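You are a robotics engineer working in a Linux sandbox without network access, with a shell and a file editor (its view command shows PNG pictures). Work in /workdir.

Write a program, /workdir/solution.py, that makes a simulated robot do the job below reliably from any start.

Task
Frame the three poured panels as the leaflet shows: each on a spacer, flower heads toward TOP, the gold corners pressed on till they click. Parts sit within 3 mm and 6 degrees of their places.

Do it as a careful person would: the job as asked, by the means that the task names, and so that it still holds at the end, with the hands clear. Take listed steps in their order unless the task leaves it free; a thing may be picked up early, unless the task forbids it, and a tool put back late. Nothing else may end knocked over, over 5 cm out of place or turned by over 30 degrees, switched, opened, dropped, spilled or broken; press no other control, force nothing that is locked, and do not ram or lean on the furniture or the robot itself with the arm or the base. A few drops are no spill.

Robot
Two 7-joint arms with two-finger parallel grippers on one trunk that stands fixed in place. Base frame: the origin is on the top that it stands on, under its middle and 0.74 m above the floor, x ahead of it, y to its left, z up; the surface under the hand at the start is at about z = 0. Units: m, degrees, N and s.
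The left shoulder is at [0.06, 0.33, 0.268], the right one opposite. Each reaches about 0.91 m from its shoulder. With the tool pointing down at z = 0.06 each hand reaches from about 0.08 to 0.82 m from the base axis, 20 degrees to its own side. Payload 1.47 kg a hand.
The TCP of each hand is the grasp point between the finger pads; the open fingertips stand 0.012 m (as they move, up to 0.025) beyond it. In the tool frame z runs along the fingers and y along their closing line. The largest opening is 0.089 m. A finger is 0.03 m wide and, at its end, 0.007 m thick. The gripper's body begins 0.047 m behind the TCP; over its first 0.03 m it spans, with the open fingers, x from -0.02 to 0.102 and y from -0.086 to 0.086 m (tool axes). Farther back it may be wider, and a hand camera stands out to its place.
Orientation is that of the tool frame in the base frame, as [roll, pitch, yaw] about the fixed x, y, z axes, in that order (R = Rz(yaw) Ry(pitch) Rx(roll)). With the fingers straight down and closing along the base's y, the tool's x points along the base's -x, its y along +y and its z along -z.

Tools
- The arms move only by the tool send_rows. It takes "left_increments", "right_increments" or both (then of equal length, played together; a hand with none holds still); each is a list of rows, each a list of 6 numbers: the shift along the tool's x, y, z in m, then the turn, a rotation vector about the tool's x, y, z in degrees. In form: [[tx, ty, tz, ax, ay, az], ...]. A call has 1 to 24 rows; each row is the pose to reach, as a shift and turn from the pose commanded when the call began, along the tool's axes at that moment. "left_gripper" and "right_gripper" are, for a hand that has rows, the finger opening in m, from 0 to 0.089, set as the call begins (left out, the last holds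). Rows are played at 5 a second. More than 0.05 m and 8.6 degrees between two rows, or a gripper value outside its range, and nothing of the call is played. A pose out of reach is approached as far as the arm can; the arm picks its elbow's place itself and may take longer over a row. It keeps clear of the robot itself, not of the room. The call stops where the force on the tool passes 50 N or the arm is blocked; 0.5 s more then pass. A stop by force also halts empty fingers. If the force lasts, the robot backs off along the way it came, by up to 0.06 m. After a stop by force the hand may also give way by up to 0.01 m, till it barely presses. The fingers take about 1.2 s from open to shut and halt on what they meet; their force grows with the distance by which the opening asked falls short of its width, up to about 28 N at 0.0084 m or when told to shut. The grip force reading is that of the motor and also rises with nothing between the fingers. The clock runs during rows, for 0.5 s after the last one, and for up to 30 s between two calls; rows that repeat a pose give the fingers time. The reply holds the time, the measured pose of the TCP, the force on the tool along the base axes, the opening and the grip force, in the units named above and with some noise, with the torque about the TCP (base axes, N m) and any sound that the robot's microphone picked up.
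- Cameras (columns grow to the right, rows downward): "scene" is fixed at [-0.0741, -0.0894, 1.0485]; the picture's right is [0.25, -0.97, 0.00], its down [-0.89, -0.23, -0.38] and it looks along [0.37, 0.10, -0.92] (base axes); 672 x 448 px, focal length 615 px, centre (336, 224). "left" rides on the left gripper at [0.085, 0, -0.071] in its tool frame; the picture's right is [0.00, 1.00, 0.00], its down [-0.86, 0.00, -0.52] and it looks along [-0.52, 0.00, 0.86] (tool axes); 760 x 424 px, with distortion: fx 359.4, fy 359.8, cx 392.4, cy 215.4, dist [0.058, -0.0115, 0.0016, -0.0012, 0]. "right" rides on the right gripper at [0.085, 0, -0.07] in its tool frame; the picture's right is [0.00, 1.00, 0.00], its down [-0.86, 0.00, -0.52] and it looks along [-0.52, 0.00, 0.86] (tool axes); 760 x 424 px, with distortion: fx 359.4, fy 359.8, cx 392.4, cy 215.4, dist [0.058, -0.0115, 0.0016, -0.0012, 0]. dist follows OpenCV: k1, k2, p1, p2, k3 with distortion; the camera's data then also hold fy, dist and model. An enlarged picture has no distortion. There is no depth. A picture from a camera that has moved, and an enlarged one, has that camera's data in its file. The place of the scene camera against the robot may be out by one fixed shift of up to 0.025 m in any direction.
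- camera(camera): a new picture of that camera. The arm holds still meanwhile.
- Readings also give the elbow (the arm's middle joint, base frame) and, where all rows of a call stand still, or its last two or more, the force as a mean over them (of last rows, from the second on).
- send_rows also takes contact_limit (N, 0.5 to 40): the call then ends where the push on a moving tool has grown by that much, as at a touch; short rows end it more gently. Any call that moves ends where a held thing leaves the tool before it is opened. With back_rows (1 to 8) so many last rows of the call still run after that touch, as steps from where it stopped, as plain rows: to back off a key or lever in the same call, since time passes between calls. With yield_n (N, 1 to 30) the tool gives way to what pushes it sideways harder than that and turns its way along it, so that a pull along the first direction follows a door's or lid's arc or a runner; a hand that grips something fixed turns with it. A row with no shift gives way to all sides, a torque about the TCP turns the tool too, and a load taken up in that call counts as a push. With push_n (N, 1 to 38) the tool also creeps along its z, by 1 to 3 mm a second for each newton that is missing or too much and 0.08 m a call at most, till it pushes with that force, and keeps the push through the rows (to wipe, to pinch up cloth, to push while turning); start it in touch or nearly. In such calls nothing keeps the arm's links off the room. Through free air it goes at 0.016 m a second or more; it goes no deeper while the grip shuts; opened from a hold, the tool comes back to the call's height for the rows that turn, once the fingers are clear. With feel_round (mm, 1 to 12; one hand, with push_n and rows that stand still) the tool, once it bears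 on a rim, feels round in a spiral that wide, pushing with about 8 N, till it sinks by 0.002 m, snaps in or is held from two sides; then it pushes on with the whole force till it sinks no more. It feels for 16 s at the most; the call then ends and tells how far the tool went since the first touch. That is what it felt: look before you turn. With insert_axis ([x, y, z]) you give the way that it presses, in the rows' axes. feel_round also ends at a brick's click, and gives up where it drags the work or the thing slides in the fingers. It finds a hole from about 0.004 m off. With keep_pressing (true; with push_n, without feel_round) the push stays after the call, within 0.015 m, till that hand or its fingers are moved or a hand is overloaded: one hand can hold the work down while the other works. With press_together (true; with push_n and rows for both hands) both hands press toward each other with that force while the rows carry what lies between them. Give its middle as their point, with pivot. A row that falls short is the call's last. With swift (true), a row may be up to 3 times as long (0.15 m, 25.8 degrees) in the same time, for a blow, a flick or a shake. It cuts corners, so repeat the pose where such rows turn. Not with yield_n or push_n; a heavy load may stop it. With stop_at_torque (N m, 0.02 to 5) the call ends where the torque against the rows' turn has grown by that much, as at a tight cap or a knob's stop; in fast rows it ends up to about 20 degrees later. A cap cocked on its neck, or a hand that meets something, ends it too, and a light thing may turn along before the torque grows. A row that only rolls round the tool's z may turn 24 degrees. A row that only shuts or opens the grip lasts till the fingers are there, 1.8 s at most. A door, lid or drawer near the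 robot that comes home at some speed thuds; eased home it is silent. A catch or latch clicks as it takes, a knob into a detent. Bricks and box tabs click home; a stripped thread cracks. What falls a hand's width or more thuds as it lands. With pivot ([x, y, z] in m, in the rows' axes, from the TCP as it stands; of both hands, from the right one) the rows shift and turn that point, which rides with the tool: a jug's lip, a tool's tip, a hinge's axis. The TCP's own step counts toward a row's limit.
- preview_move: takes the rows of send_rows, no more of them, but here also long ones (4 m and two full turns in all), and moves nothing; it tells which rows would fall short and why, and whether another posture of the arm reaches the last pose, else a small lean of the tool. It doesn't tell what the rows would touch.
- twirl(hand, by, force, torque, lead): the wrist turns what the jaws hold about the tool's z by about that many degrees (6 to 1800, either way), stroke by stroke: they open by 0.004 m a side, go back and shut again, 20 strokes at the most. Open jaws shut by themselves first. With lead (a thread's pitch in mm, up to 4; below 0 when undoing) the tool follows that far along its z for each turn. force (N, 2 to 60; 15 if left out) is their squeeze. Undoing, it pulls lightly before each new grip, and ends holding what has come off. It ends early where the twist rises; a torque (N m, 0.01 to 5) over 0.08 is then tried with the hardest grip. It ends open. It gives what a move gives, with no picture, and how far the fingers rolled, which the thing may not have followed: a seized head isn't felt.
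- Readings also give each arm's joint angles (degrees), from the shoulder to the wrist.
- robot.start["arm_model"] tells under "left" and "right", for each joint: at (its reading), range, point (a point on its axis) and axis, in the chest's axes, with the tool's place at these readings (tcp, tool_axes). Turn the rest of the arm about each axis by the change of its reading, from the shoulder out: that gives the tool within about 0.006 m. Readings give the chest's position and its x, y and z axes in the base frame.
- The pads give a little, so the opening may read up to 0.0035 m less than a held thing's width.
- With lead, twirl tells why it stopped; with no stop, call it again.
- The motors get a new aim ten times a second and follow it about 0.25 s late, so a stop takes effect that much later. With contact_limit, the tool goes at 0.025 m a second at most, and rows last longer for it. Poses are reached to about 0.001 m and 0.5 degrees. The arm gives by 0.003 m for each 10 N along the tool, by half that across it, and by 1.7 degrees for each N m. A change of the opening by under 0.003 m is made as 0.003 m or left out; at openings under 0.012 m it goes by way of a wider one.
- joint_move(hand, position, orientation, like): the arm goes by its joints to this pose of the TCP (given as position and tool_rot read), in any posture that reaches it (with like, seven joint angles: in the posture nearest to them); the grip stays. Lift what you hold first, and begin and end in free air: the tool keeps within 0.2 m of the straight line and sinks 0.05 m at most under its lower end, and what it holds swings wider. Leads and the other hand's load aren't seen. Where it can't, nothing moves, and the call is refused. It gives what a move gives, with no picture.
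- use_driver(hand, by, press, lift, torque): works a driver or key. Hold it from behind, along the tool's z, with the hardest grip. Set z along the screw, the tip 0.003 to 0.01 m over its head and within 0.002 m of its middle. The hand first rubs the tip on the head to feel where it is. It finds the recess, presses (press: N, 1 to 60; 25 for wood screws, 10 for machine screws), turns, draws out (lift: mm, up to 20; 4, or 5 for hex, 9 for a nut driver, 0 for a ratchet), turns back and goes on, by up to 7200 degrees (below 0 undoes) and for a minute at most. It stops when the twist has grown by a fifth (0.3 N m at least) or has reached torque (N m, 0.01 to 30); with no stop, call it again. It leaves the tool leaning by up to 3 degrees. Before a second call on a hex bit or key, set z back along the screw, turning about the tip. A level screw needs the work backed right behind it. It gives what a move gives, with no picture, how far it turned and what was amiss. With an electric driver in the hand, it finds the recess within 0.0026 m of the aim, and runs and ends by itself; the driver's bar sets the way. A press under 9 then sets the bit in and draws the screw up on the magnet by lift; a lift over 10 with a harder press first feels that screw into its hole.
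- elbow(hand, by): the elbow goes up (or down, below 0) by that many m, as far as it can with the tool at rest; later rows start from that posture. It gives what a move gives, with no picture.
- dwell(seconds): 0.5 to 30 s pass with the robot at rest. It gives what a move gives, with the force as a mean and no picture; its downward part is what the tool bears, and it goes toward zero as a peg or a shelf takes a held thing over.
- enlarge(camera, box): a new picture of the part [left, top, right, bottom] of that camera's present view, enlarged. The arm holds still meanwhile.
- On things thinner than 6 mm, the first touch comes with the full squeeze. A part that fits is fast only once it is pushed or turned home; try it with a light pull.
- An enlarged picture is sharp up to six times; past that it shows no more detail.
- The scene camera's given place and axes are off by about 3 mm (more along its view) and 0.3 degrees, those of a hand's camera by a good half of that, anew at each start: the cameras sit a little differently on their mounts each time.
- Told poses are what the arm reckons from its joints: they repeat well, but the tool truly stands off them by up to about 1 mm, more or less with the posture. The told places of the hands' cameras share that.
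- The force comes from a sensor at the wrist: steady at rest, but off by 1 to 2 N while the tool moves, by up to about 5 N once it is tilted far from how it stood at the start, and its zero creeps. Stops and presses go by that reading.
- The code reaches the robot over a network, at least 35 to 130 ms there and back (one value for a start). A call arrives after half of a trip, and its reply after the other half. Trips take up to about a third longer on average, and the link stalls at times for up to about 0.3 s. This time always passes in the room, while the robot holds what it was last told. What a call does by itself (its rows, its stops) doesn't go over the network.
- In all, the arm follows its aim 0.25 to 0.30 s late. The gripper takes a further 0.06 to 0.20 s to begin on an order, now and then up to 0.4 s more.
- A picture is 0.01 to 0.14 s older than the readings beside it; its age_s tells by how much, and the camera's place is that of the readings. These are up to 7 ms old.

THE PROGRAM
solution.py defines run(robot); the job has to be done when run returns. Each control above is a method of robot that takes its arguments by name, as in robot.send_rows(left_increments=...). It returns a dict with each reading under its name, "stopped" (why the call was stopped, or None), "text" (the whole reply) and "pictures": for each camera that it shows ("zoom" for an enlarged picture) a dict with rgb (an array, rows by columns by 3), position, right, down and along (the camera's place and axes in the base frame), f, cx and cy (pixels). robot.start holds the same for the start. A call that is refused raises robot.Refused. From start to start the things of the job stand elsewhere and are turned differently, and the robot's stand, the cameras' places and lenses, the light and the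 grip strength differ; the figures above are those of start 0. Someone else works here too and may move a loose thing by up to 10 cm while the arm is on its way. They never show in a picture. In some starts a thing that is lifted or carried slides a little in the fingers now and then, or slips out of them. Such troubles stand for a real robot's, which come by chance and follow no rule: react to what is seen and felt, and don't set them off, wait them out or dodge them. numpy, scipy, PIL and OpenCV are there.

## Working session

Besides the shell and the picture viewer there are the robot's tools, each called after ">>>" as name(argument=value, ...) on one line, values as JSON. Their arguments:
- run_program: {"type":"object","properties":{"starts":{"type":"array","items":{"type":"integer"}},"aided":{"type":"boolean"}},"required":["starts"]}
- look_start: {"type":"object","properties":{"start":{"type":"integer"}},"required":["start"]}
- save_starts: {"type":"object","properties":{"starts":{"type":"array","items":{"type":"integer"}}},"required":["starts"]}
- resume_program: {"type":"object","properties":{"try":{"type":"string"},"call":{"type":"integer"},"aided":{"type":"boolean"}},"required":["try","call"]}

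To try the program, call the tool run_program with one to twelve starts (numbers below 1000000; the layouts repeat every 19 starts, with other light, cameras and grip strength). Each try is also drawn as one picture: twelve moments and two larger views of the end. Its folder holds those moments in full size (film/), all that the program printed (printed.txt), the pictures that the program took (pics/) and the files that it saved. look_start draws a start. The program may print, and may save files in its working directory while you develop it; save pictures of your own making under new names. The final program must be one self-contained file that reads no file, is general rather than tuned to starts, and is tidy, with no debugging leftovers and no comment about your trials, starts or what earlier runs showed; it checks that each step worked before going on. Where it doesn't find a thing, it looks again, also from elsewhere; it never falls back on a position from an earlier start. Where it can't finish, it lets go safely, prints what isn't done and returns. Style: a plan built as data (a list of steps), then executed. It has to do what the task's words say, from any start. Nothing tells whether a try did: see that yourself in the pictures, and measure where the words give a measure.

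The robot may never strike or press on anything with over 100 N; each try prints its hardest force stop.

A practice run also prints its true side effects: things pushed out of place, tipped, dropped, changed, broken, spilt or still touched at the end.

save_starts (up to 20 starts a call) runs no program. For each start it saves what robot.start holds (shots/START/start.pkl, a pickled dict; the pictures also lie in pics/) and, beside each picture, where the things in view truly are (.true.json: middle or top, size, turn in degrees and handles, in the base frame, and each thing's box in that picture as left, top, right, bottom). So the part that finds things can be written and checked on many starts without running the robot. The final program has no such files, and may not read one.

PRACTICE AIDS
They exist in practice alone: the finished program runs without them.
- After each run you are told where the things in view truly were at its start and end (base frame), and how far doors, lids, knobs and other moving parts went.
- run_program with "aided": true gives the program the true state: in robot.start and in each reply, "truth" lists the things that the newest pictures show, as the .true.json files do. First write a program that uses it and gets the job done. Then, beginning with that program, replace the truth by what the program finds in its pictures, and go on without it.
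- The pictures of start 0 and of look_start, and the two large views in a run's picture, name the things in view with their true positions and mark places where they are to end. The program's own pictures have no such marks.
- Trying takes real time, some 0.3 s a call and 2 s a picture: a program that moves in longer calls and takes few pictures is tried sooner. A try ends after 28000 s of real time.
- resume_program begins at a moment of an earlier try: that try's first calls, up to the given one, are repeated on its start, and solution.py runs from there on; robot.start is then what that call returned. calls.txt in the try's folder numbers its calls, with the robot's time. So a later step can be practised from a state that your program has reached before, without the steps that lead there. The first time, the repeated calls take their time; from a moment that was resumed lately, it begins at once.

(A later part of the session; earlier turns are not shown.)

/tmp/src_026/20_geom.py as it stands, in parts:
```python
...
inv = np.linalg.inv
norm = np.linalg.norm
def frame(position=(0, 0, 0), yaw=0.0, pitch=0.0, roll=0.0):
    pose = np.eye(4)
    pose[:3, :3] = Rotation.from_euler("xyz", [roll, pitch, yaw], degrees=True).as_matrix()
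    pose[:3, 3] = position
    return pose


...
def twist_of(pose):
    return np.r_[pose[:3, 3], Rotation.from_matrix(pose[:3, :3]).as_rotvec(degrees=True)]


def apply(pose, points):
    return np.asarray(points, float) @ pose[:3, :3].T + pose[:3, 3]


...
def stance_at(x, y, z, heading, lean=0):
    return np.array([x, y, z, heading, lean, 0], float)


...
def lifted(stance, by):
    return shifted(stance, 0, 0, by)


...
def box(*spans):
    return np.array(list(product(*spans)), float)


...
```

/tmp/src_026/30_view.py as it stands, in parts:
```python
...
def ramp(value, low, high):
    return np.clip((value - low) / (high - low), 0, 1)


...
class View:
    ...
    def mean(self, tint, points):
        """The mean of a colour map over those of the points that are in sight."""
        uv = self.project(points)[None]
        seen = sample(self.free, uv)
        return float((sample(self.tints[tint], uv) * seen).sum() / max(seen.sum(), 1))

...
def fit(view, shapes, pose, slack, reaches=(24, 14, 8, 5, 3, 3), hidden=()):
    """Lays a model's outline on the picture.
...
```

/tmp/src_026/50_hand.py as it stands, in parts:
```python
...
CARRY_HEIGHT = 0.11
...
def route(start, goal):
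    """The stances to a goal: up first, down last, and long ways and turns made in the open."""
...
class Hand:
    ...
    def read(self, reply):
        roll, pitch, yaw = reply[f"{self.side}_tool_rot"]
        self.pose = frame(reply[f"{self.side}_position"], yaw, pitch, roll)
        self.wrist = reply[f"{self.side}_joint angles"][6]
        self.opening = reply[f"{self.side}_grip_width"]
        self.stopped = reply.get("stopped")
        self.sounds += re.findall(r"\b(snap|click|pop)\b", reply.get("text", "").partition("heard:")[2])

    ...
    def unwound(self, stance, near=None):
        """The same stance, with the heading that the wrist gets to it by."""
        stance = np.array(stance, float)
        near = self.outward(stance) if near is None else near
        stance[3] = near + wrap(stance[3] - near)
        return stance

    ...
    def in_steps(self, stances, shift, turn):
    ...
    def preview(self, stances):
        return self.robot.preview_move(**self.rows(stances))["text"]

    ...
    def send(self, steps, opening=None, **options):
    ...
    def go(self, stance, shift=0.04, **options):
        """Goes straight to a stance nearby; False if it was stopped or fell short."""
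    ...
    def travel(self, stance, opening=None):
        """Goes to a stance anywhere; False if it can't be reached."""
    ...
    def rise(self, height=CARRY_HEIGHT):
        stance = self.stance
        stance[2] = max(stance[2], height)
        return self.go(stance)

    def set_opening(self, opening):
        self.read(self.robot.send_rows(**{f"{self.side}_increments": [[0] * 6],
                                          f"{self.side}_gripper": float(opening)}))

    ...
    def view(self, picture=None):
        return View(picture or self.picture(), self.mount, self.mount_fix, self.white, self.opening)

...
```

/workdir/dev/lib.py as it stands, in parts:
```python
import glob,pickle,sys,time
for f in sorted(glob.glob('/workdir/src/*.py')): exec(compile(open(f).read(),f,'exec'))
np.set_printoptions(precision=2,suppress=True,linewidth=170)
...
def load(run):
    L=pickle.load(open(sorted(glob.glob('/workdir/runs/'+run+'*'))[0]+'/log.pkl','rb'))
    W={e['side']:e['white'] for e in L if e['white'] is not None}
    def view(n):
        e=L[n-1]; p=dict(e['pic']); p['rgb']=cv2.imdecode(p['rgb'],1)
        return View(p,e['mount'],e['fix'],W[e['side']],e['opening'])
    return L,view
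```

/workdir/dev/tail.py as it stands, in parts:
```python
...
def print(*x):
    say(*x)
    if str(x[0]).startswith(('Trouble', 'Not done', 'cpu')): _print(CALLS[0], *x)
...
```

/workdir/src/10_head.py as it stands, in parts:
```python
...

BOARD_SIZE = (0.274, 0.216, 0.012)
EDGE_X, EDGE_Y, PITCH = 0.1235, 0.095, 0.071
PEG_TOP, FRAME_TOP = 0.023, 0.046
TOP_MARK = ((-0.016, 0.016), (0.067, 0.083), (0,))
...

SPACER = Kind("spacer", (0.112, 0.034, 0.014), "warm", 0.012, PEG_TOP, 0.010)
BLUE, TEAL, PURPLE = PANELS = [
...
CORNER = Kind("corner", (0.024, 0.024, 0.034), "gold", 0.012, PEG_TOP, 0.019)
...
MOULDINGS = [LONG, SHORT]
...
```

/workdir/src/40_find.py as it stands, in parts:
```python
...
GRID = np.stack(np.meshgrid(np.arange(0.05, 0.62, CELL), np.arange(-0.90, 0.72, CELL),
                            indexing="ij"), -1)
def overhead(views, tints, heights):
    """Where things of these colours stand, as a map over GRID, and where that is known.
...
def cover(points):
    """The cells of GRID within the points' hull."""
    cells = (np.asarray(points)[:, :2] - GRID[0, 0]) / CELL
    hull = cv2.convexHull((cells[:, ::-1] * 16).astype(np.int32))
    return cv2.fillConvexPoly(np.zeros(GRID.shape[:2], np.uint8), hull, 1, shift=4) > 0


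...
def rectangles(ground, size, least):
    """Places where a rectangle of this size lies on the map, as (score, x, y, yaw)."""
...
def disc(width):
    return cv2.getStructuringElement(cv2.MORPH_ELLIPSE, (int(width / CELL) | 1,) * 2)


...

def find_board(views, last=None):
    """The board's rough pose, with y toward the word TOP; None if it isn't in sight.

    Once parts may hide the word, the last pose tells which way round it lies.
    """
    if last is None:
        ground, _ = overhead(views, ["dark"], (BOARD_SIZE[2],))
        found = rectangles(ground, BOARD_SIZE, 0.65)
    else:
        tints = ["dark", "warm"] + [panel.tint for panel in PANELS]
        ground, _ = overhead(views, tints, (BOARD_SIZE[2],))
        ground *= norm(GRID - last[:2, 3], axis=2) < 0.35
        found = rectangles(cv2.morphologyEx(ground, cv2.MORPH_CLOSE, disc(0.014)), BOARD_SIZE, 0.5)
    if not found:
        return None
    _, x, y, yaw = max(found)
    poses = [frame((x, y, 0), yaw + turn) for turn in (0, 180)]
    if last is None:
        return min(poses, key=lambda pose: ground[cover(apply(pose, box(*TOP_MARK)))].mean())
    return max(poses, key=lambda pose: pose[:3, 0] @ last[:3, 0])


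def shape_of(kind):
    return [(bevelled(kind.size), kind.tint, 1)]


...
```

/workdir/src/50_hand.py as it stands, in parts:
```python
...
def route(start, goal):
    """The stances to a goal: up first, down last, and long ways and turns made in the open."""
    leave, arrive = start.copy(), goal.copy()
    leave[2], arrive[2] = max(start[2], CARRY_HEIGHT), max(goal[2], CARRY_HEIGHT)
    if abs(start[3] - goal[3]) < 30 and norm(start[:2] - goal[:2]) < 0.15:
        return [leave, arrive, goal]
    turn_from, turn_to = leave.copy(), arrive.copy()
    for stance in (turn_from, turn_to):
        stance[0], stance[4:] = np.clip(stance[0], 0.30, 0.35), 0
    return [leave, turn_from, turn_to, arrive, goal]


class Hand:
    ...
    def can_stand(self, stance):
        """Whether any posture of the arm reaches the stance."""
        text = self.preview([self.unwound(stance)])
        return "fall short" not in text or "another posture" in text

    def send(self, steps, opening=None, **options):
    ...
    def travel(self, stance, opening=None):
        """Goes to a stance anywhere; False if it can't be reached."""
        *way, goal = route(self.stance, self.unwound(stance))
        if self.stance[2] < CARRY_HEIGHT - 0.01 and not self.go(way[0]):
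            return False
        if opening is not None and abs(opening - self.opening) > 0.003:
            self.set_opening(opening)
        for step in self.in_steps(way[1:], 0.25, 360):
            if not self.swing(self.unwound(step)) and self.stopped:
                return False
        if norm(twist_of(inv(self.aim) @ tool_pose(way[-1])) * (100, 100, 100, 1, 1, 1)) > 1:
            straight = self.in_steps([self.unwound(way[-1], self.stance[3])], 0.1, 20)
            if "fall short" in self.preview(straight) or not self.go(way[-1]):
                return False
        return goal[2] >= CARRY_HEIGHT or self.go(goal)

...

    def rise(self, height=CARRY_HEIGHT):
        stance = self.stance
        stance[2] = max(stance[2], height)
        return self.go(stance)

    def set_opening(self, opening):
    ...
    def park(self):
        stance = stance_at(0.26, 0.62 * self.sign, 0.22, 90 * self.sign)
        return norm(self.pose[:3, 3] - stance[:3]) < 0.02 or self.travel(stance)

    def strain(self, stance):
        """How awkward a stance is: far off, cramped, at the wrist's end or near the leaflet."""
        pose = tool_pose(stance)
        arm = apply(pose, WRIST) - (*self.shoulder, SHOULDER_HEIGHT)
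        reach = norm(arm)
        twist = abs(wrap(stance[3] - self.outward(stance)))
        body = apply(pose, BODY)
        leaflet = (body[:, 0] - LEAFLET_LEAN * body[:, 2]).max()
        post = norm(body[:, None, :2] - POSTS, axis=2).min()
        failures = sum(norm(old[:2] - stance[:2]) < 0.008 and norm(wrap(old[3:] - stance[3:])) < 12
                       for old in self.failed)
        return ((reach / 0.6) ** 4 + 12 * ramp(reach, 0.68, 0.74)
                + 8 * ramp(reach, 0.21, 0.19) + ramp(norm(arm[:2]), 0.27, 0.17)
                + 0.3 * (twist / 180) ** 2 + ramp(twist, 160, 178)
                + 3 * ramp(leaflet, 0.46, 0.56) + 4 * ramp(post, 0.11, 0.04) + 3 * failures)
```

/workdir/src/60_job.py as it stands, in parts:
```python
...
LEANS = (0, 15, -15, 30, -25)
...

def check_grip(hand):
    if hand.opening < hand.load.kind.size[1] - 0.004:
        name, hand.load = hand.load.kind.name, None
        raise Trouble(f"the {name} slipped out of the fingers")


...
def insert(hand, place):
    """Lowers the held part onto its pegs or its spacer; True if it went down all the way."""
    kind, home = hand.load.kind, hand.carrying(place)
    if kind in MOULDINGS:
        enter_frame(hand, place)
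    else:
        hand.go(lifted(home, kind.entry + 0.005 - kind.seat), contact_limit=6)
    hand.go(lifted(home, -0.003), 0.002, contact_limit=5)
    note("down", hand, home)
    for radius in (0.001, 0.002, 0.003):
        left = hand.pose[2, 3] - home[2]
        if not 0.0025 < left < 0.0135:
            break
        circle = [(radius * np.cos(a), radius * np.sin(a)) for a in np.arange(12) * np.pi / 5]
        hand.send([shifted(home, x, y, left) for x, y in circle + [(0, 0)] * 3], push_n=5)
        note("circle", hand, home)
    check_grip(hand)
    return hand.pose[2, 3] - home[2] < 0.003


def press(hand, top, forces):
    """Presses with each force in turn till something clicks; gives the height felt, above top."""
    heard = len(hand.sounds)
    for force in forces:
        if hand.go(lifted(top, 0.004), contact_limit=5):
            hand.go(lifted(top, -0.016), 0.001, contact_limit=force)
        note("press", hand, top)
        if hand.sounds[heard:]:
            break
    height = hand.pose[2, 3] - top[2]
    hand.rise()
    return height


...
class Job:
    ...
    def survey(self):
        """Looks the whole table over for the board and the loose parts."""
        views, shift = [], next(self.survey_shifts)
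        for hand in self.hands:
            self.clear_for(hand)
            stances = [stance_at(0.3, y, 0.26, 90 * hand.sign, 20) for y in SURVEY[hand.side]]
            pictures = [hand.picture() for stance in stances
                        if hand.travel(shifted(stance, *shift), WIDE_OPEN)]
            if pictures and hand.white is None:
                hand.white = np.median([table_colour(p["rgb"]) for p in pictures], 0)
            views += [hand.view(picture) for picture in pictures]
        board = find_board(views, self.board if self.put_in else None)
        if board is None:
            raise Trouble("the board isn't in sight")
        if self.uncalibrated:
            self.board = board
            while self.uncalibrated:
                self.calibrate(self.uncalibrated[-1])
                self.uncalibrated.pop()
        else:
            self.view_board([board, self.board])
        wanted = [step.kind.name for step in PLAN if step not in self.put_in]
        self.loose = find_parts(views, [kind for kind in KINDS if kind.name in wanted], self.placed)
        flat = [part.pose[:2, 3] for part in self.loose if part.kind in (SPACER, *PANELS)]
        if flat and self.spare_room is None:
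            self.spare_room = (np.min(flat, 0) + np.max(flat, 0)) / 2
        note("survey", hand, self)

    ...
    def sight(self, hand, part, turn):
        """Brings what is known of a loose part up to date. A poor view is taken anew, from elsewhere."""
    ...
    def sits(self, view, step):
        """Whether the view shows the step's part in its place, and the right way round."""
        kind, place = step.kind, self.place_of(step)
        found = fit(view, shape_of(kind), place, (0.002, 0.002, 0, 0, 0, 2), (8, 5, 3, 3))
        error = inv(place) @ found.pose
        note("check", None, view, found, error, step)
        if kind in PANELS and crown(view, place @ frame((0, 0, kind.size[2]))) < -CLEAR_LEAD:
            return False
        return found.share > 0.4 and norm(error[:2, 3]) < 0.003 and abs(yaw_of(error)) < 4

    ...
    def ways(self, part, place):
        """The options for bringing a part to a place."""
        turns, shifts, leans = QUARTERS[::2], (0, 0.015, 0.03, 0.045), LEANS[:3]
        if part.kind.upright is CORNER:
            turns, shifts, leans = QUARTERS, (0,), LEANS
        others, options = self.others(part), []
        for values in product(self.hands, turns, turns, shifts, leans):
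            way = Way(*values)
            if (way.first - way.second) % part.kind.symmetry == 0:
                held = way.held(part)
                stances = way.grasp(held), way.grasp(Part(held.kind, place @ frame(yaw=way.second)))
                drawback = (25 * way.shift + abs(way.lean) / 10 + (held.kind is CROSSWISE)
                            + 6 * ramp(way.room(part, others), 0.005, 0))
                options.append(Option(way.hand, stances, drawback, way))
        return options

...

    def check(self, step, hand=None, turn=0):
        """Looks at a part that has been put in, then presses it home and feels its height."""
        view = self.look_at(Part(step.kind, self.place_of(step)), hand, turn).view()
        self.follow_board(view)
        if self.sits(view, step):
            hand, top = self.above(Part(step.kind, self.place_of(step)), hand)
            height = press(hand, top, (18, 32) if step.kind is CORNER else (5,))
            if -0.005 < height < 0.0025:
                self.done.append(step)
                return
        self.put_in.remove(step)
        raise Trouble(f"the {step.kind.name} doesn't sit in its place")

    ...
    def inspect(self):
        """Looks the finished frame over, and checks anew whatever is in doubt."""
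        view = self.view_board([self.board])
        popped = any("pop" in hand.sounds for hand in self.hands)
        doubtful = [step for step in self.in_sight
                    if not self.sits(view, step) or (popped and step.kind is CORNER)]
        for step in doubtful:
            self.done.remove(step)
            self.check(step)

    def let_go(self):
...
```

View /workdir/view/a.png

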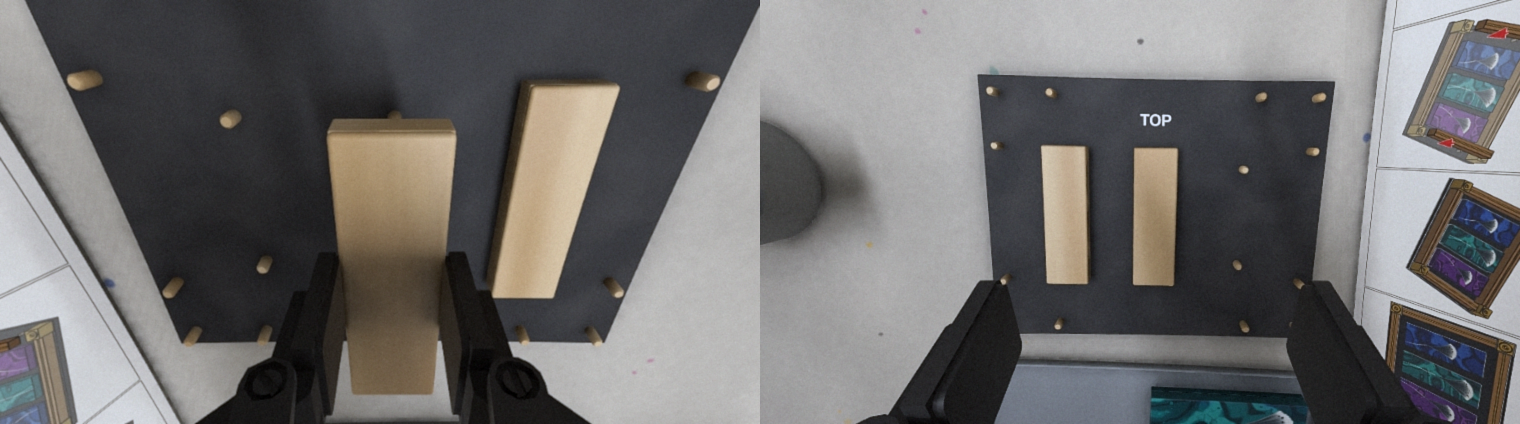

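```bash
cd /workdir; rm -rf /tmp/src_028; cp -r src /tmp/src_028; cat > dev/sub.py <<'E'
def sub(f,a,b,n=1):
    s=open(f).read(); assert s.count(a)==n,(f,a,s.count(a)); open(f,'w').write(s.replace(a,b))
H,G,V,F,A,J=['/workdir/src/'+n for n in('10_head.py','20_geom.py','30_view.py','40_find.py','50_hand.py','60_job.py')]
T='/workdir/dev/tail.py'
E
python3 - <<'E'
exec(open('dev/sub.py').read())
sub(H,'PEG_TOP, 0.010)','PEG_TOP, 0.0115)')
sub(A,'''        """Whether any posture of the arm reaches the stance."""
        text = self.preview([self.unwound(stance)])
        return "fall short" not in text or "another posture" in text
''','''        """Whether any posture of the arm reaches the stance and the way down to it."""
        heights = np.arange(stance[2], max(stance[2], CARRY_HEIGHT) + 0.01, 0.03)
        texts = (self.preview([self.unwound(lifted(stance, z - stance[2]))]) for z in heights)
        return all("fall short" not in text or "another posture" in text for text in texts)
''')
sub(A,'''        *way, goal = route(self.stance, self.unwound(stance))
        if self.stance[2] < CARRY_HEIGHT - 0.01 and not self.go(way[0]):
            return False
        if opening is not None and abs(opening - self.opening) > 0.003:
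            self.set_opening(opening)
        for step in self.in_steps(way[1:], 0.25, 360):
''','''        if not self.rise():
            return False
        if opening is not None and abs(opening - self.opening) > 0.003:
            self.set_opening(opening)
        *way, goal = route(self.stance, self.unwound(stance))
        for step in self.in_steps(way, 0.25, 360):
''')
sub(A,'''    """The stances to a goal: up first, down last, and long ways and turns made in the open."""
    leave, arrive = start.copy(), goal.copy()
    leave[2], arrive[2] = max(start[2], CARRY_HEIGHT), max(goal[2], CARRY_HEIGHT)
    if abs(start[3] - goal[3]) < 30 and norm(start[:2] - goal[:2]) < 0.15:
        return [leave, arrive, goal]
    turn_from, turn_to = leave.copy(), arrive.copy()
    for stance in (turn_from, turn_to):
        stance[0], stance[4:] = np.clip(stance[0], 0.30, 0.35), 0
    return [leave, turn_from, turn_to, arrive, goal]
''','''    """The stances to a goal: long ways and turns are made in the open, and the way down last."""
    leave, arrive = (lifted(stance, max(CARRY_HEIGHT - stance[2], 0)) for stance in (start, goal))
    if abs(start[3] - goal[3]) < 30 and norm(start[:2] - goal[:2]) < 0.15:
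        return [arrive, goal]
    turns = [stance_at(np.clip(x, 0.30, 0.35), y, z, heading)
             for x, y, z, heading, _, _ in (leave, arrive)]
    return [*turns, arrive, goal]
''')
sub(A,'''    def rise(self, height=CARRY_HEIGHT):
        stance = self.stance
        stance[2] = max(stance[2], height)
        return self.go(stance)
''','''    def rise(self):
        """Goes up to the carrying height; straight up, unless the robot itself is in the way."""
        missing = CARRY_HEIGHT - self.stance[2]
        return (missing < 0.01 or self.go(lifted(self.stance, missing))
                or (not self.stopped and self.retreat()))

    def retreat(self):
        """Goes gently up and into the open, as far as the arm can."""
        _, y, _, heading, _, _ = self.stance
        return self.go(stance_at(0.33, y + 0.05 * self.sign, 0.2, heading), contact_limit=15)
''')
sub(A,'''        return norm(self.pose[:3, 3] - stance[:3]) < 0.02 or self.travel(stance)
''','''        if norm(self.pose[:3, 3] - stance[:3]) < 0.02 or self.travel(stance):
            return True
        self.retreat()
        return self.travel(stance)
''')
sub(A,'''far off, cramped, at the wrist's end or near the leaflet."""''','''far off, cramped, at the wrist's end, or close to something."""''')
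sub(A,'''        failures = sum(''','''        other_shoulder = norm(stance[:2] - self.shoulder * (1, -1))
        failures = sum(''')
sub(A,'''                + 3 * ramp(leaflet, 0.46, 0.56) + 4 * ramp(post, 0.11, 0.04) + 3 * failures)''','''                + 3 * ramp(leaflet, 0.46, 0.56) + 4 * ramp(post, 0.11, 0.04)
                + 1.5 * ramp(other_shoulder, 0.23, 0.14) + 3 * failures)''')
sub(J,"(0, 0.015, 0.03, 0.045), LEANS[:3]","(0, 0.015, 0.03, 0.045), LEANS[:4]")
sub(J,'''    for radius in (0.001, 0.002, 0.003):
''','''    check_grip(hand)
    for radius in (0.001, 0.002, 0.003):
''')
sub(J,'''            hand.go(lifted(top, -0.016), 0.001, contact_limit=force)
''','''            hand.send(hand.in_steps([lifted(hand.stance, -0.022)], 0.001, 8), contact_limit=force)
''')
sub(J,'''        found = fit(view, shape_of(kind), place, (0.002, 0.002, 0, 0, 0, 2), (8, 5, 3, 3))
''','''        endways = 0.002 * (kind not in MOULDINGS)  # their ends don't show against the corners
        found = fit(view, shape_of(kind), place, (endways, 0.002, 0, 0, 0, 2), (8, 5, 3, 3))
''')
sub(J,"found.share > 0.4 and norm(error[:2, 3]) < 0.003","found.share > 0.35 and norm(error[:2, 3]) < 0.005")
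sub(J,'''    def check(self, step, hand=None, turn=0):
        """Looks at a part that has been put in, then presses it home and feels its height."""
''','''    def check(self, step, hand=None, turn=0):
        """Looks at a part that has been put in, then presses it home and feels its height."""
        firm = step.kind is CORNER and step not in self.clicked
''')
sub(J,'''            height = press(hand, top, (18, 32) if step.kind is CORNER else (5,))
            if -0.005 < height < 0.0025:
                self.done.append(step)
                return
        self.put_in.remove(step)
''','''            height = press(hand, top, (18, 32) if firm else (5,))
            if -0.005 < height < 0.0025:
                self.done.append(step)
                return
        self.put_in.remove(step)
''')
sub(J,'''        firm = step.kind is CORNER and step not in self.clicked
''','')
sub(J,"def check(self, step, hand=None, turn=0):","def check(self, step, hand=None, turn=0, firm=True):")
sub(J,"(18, 32) if firm else (5,)","(18, 32) if firm and step.kind is CORNER else (5,)")
sub(J,'''            self.done.remove(step)
            self.check(step)
''','''            self.done.remove(step)
            self.check(step, firm=popped)
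''')
s=open(F).read(); a=s.index('def find_board('); b=s.index('def shape_of(')
open(F,'w').write(s[:a]+'''def find_board(views, last=None, panelled=False):
    """The board's rough pose, with y toward the word TOP; None if it isn't in sight.

    Once parts may hide the word, the last pose tells which way round it lies.
    Once all panels are on it, they show it better than its own outline does.
    """
    paints = [panel.tint for panel in PANELS]
    if last is None:
        ground, _ = overhead(views, ["dark"], (BOARD_SIZE[2],))
        found = rectangles(ground, BOARD_SIZE, 0.65)
    else:
        size, tints, gap = BOARD_SIZE, ["dark", "warm", *paints], 0.014
        if panelled:
            size, tints, gap = TRIPTYCH_SIZE, paints, 0.04
        ground, _ = overhead(views, tints, size[2:])
        ground *= norm(GRID - last[:2, 3], axis=2) < 0.25
        found = rectangles(cv2.morphologyEx(ground, cv2.MORPH_CLOSE, disc(gap)), size, 0.5)
    if not found:
        return None
    _, x, y, yaw = max(found)
    poses = [frame((x, y, 0), yaw + turn) for turn in (0, 180)]
    if last is None:
        return min(poses, key=lambda pose: ground[cover(apply(pose, box(*TOP_MARK)))].mean())
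    return max(poses, key=lambda pose: pose[:3, 0] @ last[:3, 0])


'''+s[b:])
sub(F,"< 0.25\n        found = rect","< 0.35\n        found = rect")
sub(H,'''EDGE_X, EDGE_Y''','''TRIPTYCH_SIZE = (0.197, 0.140, 0.036)  # the three panels together, and the height of their faces
EDGE_X, EDGE_Y''') if False else sub(H,'''BOARD_SIZE = (0.274, 0.216, 0.012)
''','''BOARD_SIZE = (0.274, 0.216, 0.012)
TRIPTYCH_SIZE = (0.197, 0.140, 0.036)  # the three panels in place, up to their faces
''')
sub(J,'''        board = find_board(views, self.board if self.put_in else None)
        if board is None:
''','''        panelled = sum(step.kind in PANELS for step in self.put_in) == len(PANELS)
        board = find_board(views, self.board if self.put_in else None, panelled)
        if board is None:
''')
E
python3 - <<'E'
exec(open('/workdir/dev/lib.py').read())
import os
def note(*a): pass
for d in sorted(glob.glob('/workdir/runs/02[08]_*')):
    k=0;n0=0;done=0;L=None
    for l in open(d+'/log.txt'):
        m=re.match(r'---- call \d+ step (\d+)',l)
        if m: done=int(m.group(1))
        m=re.match(r' *\d+/(\d+) . survey \[(.*?)\] (\S+)',l)
        if m and done>=6 and k<3:
            if L is None: L,view=load(os.path.basename(d))
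            k+=1; n=int(m.group(1)); V=[view(i) for i in range(n-7,n)]
            b=[t for t in L[n-1]['truth'] if 'board' in t['name']][0]; B=frame((*b['centre'][:2],0),b['yaw'])
            out=[]
            for p in (False,True):
                f=find_board(V,B,p); out.append(None if f is None else (twist_of(inv(B)@f)[[0,1,5]]*(1000,1000,1)).round())
            print(d[-11:],done,*out)
E
```

```text
020_start40 8 [-1. -0. -0.] [-1. -0.  1.]
020_start40 10 [-1. -1. -0.] [-1. -1.  1.]
020_start43 7 [-1.  0.  1.] [-3.  1.  2.]
020_start45 13 [-0. 42. -0.] [2. 2. 1.]
020_start45 13 [-0. 42. -0.] [2. 2. 1.]
020_start45 13 [-0. 42. -0.] [4. 2. 1.]
020_start46 8 [-1.  2.  0.] [-1.  2.  1.]
020_start54 9 [ 1. -0. -0.] [-1.  0.  0.]
020_start56 11 [2. 1. 0.] [0. 1. 0.]
028_start60 11 [ 1.  0. -0.] [ 1.  2. -0.]
028_start61 9 [ 1. -1.  2.] [ 1. -3.  1.]
028_start70 6 [-2.  1.  0.] None
028_start70 10 [0. 1. 0.] [ 0. -1. -1.]
028_start70 13 [-31.  -9. -90.] [-1. -1. -1.]
```

```bash
cd /workdir; wc -l src/*.py; cat dev/build.sh; cat src/10_head.py src/20_geom.py
```

```text
   88 src/10_head.py
  100 src/20_geom.py
  197 src/30_view.py
  248 src/40_find.py
  202 src/50_hand.py
  680 src/60_job.py
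 1515 total
#!/bin/bash
cd /workdir; python3 - "$@" <<'P'
import glob,sys
s='\n\n'.join(open(f).read().strip('\n')+'\n' for f in sorted(glob.glob('src/*.py')))
for f in sys.argv[1:]: s+=open(f).read()
compile(s,'s','exec'); open('solution.py','w').write(s)
P
"""Frames the triptych as its leaflet shows.

Lengths are in metres and angles in degrees. A pose is a 4x4 matrix. A stance is
the tool's [x, y, z, heading, lean, roll]: at heading 0 the hand camera is on the
robot's side of the fingers, and a positive lean raises it.
"""
import re
from collections import Counter
from dataclasses import dataclass, replace
from itertools import cycle, product

import cv2
import numpy as np
from scipy.optimize import least_squares
from scipy.spatial.transform import Rotation


# ------------------------------------------------------------------ the kit

@dataclass(frozen=True, eq=False)
class Kind:
    """A kind of part. Its own frame has x along it and the origin amid its underside."""
    name: str
    size: tuple
    tint: str         # the colour map that shows it
    seat: float       # height of its underside when it is home
    entry: float      # height of its underside when it meets what guides it
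    bite: float       # how far the fingertips reach down its sides
    hold: float = 0   # how far from its middle it is taken, so that the camera sees an end

    @property
    def upright(self):
        """The same part, standing as it does in the frame."""
        return UPRIGHT[self.name]

    @property
    def symmetry(self):
        """The least turn after which it lies as before."""
        return 360 if self in PANELS else 90 if self.size[0] == self.size[1] else 180


BOARD_SIZE = (0.274, 0.216, 0.012)
TRIPTYCH_SIZE = (0.197, 0.140, 0.036)  # the three panels in place, up to their faces
EDGE_X, EDGE_Y, PITCH = 0.1235, 0.095, 0.071
PEG_TOP, FRAME_TOP = 0.023, 0.046
TOP_MARK = ((-0.016, 0.016), (0.067, 0.083), (0,))
SIGNS = list(product((-1, 1), repeat=2))
FRAME_PEGS = [(i * x, j * y) for i, j in SIGNS
              for x, y in ((EDGE_X, EDGE_Y), (0.080, EDGE_Y), (EDGE_X, 0.055))]
SPACER_PEGS = list(product((-PITCH, 0, PITCH), (-0.040, 0.040)))
TRAY_FLOOR = 0.004

SPACER = Kind("spacer", (0.112, 0.034, 0.014), "warm", 0.012, PEG_TOP, 0.0115)
BLUE, TEAL, PURPLE = PANELS = [
    Kind(f"{tint} panel", (0.140, 0.055, 0.016), tint, 0.020, 0.026, 0.011)
    for tint in ("blue", "teal", "purple")]
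CORNER = Kind("corner", (0.024, 0.024, 0.034), "gold", 0.012, PEG_TOP, 0.019)
INVERTED = replace(CORNER)
LYING = replace(CORNER, size=(0.034, 0.024, 0.024), bite=0.015)
CROSSWISE = replace(LYING, size=(0.024, 0.035, 0.024))
LONG = Kind("long moulding", (0.222, 0.018, 0.024), "warm", 0.012, FRAME_TOP, 0.014, 0.040)
SHORT = replace(LONG, name="short moulding", size=(0.165, 0.018, 0.024), hold=0.014)
MOULDINGS = [LONG, SHORT]
UPTURNED = {kind: replace(kind, hold=0) for kind in MOULDINGS}
SIDEWAYS = {kind: replace(kind, size=(kind.size[0], 0.024, 0.018), bite=0.0105, hold=0)
            for kind in MOULDINGS}
UPRIGHT = {kind.name: kind for kind in (SPACER, *PANELS, CORNER, *MOULDINGS)}
KINDS = [*UPRIGHT.values(), LYING]


@dataclass(frozen=True)
class Step:
    """One part and its place on the board, whose y points to TOP."""
    kind: Kind
    x: float
    y: float
    yaw: float


PLAN = (
    [Step(SPACER, x, 0, 90) for x in (-PITCH, 0, PITCH)]
    + [Step(BLUE, -PITCH, 0, 90), Step(TEAL, 0, 0, 90), Step(PURPLE, PITCH, 0, 90)]
    + [Step(CORNER, i * EDGE_X, j * EDGE_Y, 0) for i, j in SIGNS]
    + [Step(LONG, 0, y, 0) for y in (EDGE_Y, -EDGE_Y)]
    + [Step(SHORT, x, 0, 90) for x in (-EDGE_X, EDGE_X)]
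)


# ----------------------------------------------------------------- geometry

FINGERS_DOWN = np.diag([-1.0, 1, -1, 1])
inv = np.linalg.inv
norm = np.linalg.norm


def frame(position=(0, 0, 0), yaw=0.0, pitch=0.0, roll=0.0):
    pose = np.eye(4)
    pose[:3, :3] = Rotation.from_euler("xyz", [roll, pitch, yaw], degrees=True).as_matrix()
    pose[:3, 3] = position
    return pose


def nudge(twist):
    """The pose for a shift and a rotation vector."""
    pose = np.eye(4)
    pose[:3, :3] = cv2.Rodrigues(np.radians(twist[3:]))[0]
    pose[:3, 3] = twist[:3]
    return pose


def twist_of(pose):
    return np.r_[pose[:3, 3], Rotation.from_matrix(pose[:3, :3]).as_rotvec(degrees=True)]


def apply(pose, points):
    return np.asarray(points, float) @ pose[:3, :3].T + pose[:3, 3]


def yaw_of(pose):
    return np.degrees(np.arctan2(-pose[0, 1], pose[1, 1]))


def wrap(angle, period=360):
    return (angle + period / 2) % period - period / 2


def stance_at(x, y, z, heading, lean=0):
    return np.array([x, y, z, heading, lean, 0], float)


def shifted(stance, x, y, z=0):
    return stance + (x, y, z, 0, 0, 0)


def lifted(stance, by):
    return shifted(stance, 0, 0, by)


def tool_pose(stance):
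    return frame(stance[:3], *stance[3:]) @ FINGERS_DOWN


def stance_of(pose):
    turn = Rotation.from_matrix((pose @ FINGERS_DOWN)[:3, :3])
    return np.r_[pose[:3, 3], turn.as_euler("ZYX", degrees=True)]


def box(*spans):
    return np.array(list(product(*spans)), float)


def block(size):
    """The corners of a box that stands on the origin."""
    return box((-size[0] / 2, size[0] / 2), (-size[1] / 2, size[1] / 2), (0, size[2]))


def bevelled(size, bevel=0.0006):
    """The same box with its edges taken off."""
    corners = block(size)
    inward = bevel * np.sign(corners.mean(0) - corners)
    return np.vstack([corners + inward * (1 - axis) for axis in np.eye(3)])


def peg(x, y, radius, top):
    angles = np.linspace(0, 2 * np.pi, 16, endpoint=False)
    rings = ((radius, BOARD_SIZE[2]), (radius, top - 0.002), (radius - 0.001, top))
    return np.array([(x + r * np.cos(a), y + r * np.sin(a), z) for r, z in rings for a in angles])


def fingertip(opening):
    """How far the fingertips stand beyond the TCP; they swing on links."""
    return np.sqrt(0.055 ** 2 - (opening / 2 - 0.009) ** 2) - 0.030


def finger_spans(opening):
    """Pads, knuckles and links as boxes in the tool frame."""
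    tip, spans = fingertip(opening), []
    for side in (-1, 1):
        for half, inner, outer, back, front in ((0.015, 0, 0.008, 0.018, 0),
                                                (0.015, 0, 0.014, 0.040, 0.018),
                                                (0.018, 0, 0.030, 0.060, 0.040),
                                                (0.020, 0, 0.042, 0.095, 0.060)):
            spans.append(((-half, half),
                          (side * (opening / 2 + inner), side * (opening / 2 + outer)),
                          (tip - back, tip - front)))
    return spans
```

```bash
cd /workdir; cat src/30_view.py
```

```text
# ----------------------------------------------------------------- pictures

def ramp(value, low, high):
    return np.clip((value - low) / (high - low), 0, 1)


def table_colour(rgb):
    """The colour of the bright, nearly grey pixels."""
    pixels = rgb[::4, ::4].reshape(-1, 3).astype(float)
    light = pixels.mean(1)
    grey = pixels.min(1) > 0.72 * pixels.max(1)
    chosen = pixels[grey & (light >= np.percentile(light[grey], 70))]
    return np.median(chosen, 0)


def sample(image, uv):
    """Bilinear samples at pixel places given as rows by columns by 2."""
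    uv = uv.astype(np.float32)
    return cv2.remap(image, uv[..., 0], uv[..., 1], cv2.INTER_LINEAR)


class View:
    """One hand camera picture with its colour maps and what hides parts of it."""

    def __init__(self, picture, told_mount, mount_fix, white, opening):
        self.told = camera_pose(picture)
        self.tool = self.told @ inv(told_mount)
        self.correct(mount_fix)
        self.focal = np.array([picture["f"], picture.get("fy", picture["f"])])
        self.centre = np.array([picture["cx"], picture["cy"]])
        self.distortion = np.array(picture.get("dist", np.zeros(5)), float)
        self.rgb = (picture["rgb"] / (255 * white / white.mean())).astype(np.float32)
        self.tints = self.colour_maps(table_colour(picture["rgb"]).mean() / 255)
        self.free = np.ones(self.rgb.shape[:2], np.float32)
        self.free = self.without([apply(self.tool, box(*s)) for s in finger_spans(opening)], 9)

    def correct(self, mount_fix):
        self.camera = self.told @ mount_fix
        self.eye = self.camera[:3, 3]

    def colour_maps(self, level):
        smooth = cv2.GaussianBlur(self.rgb, (0, 0), 0.8)
        hue, saturation, value = cv2.split(cv2.cvtColor(smooth, cv2.COLOR_RGB2HSV))

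        def band(low, high, soft):
            return ramp(hue, low - soft, low + soft) * ramp(hue, high + soft, high - soft)

        vivid = ramp(saturation, 0.22, 0.36)
        warm = band(12, 80, 6) * ramp(saturation, 0.08, 0.20)
        gold = warm * ramp(hue, 36.5, 40) * ramp(saturation + (hue - 42) * 0.014, 0.42, 0.54)
        dark = ramp(value / level, 0.62, 0.48) * ramp(saturation, 0.35, 0.22)
        return {"warm": warm, "gold": gold, "dark": dark,
                "teal": band(165, 204, 4) * vivid, "blue": band(209, 243, 4) * vivid,
                "purple": band(247, 300, 4) * vivid, "light": value / np.float32(level),
                "white": ramp(value / level, 0.55, 0.8) * ramp(saturation, 0.13, 0.08)}

    def project(self, points):
        local = (points - self.eye) @ self.camera[:3, :3]
        flat = local[..., :2] / np.maximum(local[..., 2:], 0.01)
        x, y = flat[..., 0], flat[..., 1]
        k1, k2, p1, p2, k3 = self.distortion
        r2 = np.minimum(x * x + y * y, 2.5)
        gain = 1 + r2 * (k1 + r2 * (k2 + r2 * k3))
        bent = np.stack([x * gain + 2 * p1 * x * y + p2 * (r2 + 2 * x * x),
                         y * gain + 2 * p2 * x * y + p1 * (r2 + 2 * y * y)], -1)
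        return self.centre + self.focal * bent

    def silhouette(self, solid):
        """The indices of a convex solid's corners along its outline."""
        local = (solid - self.eye) @ self.camera[:3, :3]
        flat = local[:, :2] / np.maximum(local[:, 2:], 0.01)
        return cv2.convexHull((flat * 1000).astype(np.float32), returnPoints=False).ravel()

    def without(self, solids, margin):
        """The mask of free pixels, less those that the solids cover."""
        covered = np.zeros(self.free.shape, np.uint8)
        for solid in solids:
            ring = solid[self.silhouette(solid)]
            border = np.linspace(ring, np.roll(ring, -1, 0), 8, endpoint=False, axis=1)
            pixels = self.project(border.reshape(-1, 3)).clip(-5000, 5000)
            cv2.fillPoly(covered, [pixels.round().astype(np.int32)], 1)
        return self.free * (1 - cv2.dilate(covered, np.ones((margin, margin), np.uint8)))

    def mean(self, tint, points):
        """The mean of a colour map over those of the points that are in sight."""
        uv = self.project(points)[None]
        seen = sample(self.free, uv)
        return float((sample(self.tints[tint], uv) * seen).sum() / max(seen.sum(), 1))

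    def sees(self, points):
        """The share of the points that are in sight."""
        return float(sample(self.free, self.project(points)[None]).mean())


def camera_pose(picture):
    pose = np.eye(4)
    axes = np.column_stack([picture["right"], picture["down"], picture["along"]])
    pose[:3, :3] = Rotation.from_matrix(axes).as_matrix()
    pose[:3, 3] = picture["position"]
    return pose


@dataclass
class Edges:
    """Points on a model's outline, and where the picture shows them."""
    points: np.ndarray
    normals: np.ndarray
    pixels: np.ndarray
    weights: np.ndarray

    def errors(self, view, pose):
        return ((view.project(apply(pose, self.points)) - self.pixels) * self.normals).sum(1)


def outline(view, solid, pose, spacing):
    """Points along a convex solid's outline, with their outward normals in the picture."""
    ring = solid[view.silhouette(apply(pose, solid))]
    ends = np.roll(ring, -1, 0)
    lengths = norm(view.project(apply(pose, ends)) - view.project(apply(pose, ring)), axis=1)
    reach = np.r_[0, np.cumsum(np.minimum(lengths, 1500))]
    along = np.arange(spacing / 2, reach[-1], spacing)
    edge = np.searchsorted(reach, along, "right") - 1
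    share = (along - reach[edge]) / (reach[edge + 1] - reach[edge])
    points = ring[edge] + (ends - ring)[edge] * share[:, None]
    here = view.project(apply(pose, points))
    tangents = view.project(apply(pose, points + (ends - ring)[edge] * 1e-3)) - here
    tangents /= norm(tangents, axis=1, keepdims=True) + 1e-12
    return points, tangents[:, ::-1] * (1, -1)


def find_edges(view, shapes, pose, reach, free):
    """Looks across each outline for where its colour ends.

    A shape is (convex solid, colour map, weight). The colour maps lead from afar;
    within a reach of 3 pixels the sharpest change of colour settles the place.
    """
    found = [(np.zeros((0, 3)), np.zeros((0, 2)), np.zeros((0, 2)), np.zeros(0))]
    offsets = np.arange(-reach - 4, reach + 4.1, 0.5)
    middle = offsets[8:-8]
    for solid, tint, weight in shapes:
        points, normals = outline(view, solid, pose, 4)
        if not len(points):
            continue
        here = view.project(apply(pose, points))
        lines = here[:, None] + normals[:, None] * offsets[:, None]
        aside = normals[:, None, ::-1] * (1, -1)
        inside = cv2.blur(sample(view.tints[tint], lines), (7, 1))
        clear = cv2.erode(sample(free, lines), np.ones((1, 15), np.uint8))[:, 8:-8] > 0.99
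        drop = (inside[:, 3:-13] - inside[:, 13:-3]) * clear
        score = drop
        if reach <= 3:
            colour = sum(sample(view.rgb, lines + k * aside) for k in (-1, 0, 1))
            score = norm(colour[:, 7:-9] - colour[:, 9:-7], axis=2) * (drop > 0.2)
        score = score * np.exp(-0.3 * (middle / reach) ** 2 * (reach > 3))
        rows, best = np.arange(len(points)), score.argmax(1).clip(1, len(middle) - 2)
        before, peak, after = (score[rows, best + k] for k in (-1, 0, 1))
        shift = 0.25 * (before - after) / np.minimum(before - 2 * peak + after, -1e-6)
        seen = clear[:, len(middle) // 2]
        good = (drop[rows, best] > 0.25) & (peak >= np.maximum(before, after))
        place = here + normals * (middle[best] + shift.clip(-0.25, 0.25))[:, None]
        found.append([a[seen] for a in (points, normals, place, weight * good)])
    return Edges(*(np.concatenate(column) for column in zip(*found)))


@dataclass
class Fit:
    pose: np.ndarray
    edges: Edges
    count: int    # outline points that lie on an edge in the picture
    share: float  # their share of those in sight


def fit(view, shapes, pose, slack, reaches=(24, 14, 8, 5, 3, 3), hidden=()):
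    """Lays a model's outline on the picture.

    slack tells how far it may well be off along and about its own axes.
    """
    free = view.without(hidden, 5) if len(hidden) else view.free
    slack = np.array(slack, float)
    loose = np.diag(slack)[:, slack > 0]
    guess = np.zeros(loose.shape[1])
    for reach in reaches:
        edges = find_edges(view, shapes, pose @ nudge(loose @ guess), reach, free)
        for _ in range(4):
            errors = edges.errors(view, pose @ nudge(loose @ guess))
            slopes = np.column_stack([
                (edges.errors(view, pose @ nudge(loose @ (guess + 0.01 * unit))) - errors) / 0.01
                for unit in np.eye(len(guess))])
            weights = 0.5 * edges.weights / (1 + (errors / (0.25 * reach)) ** 2)
            weighted = slopes.T * weights
            guess -= np.linalg.solve(weighted @ slopes + np.eye(len(guess)),
                                     weighted @ errors + guess)
    pose = pose @ nudge(loose @ guess)
    count = int(((np.abs(edges.errors(view, pose)) < 1.5) & (edges.weights > 0)).sum())
    return Fit(pose, edges, count, count / max(len(edges.weights), 1))
```

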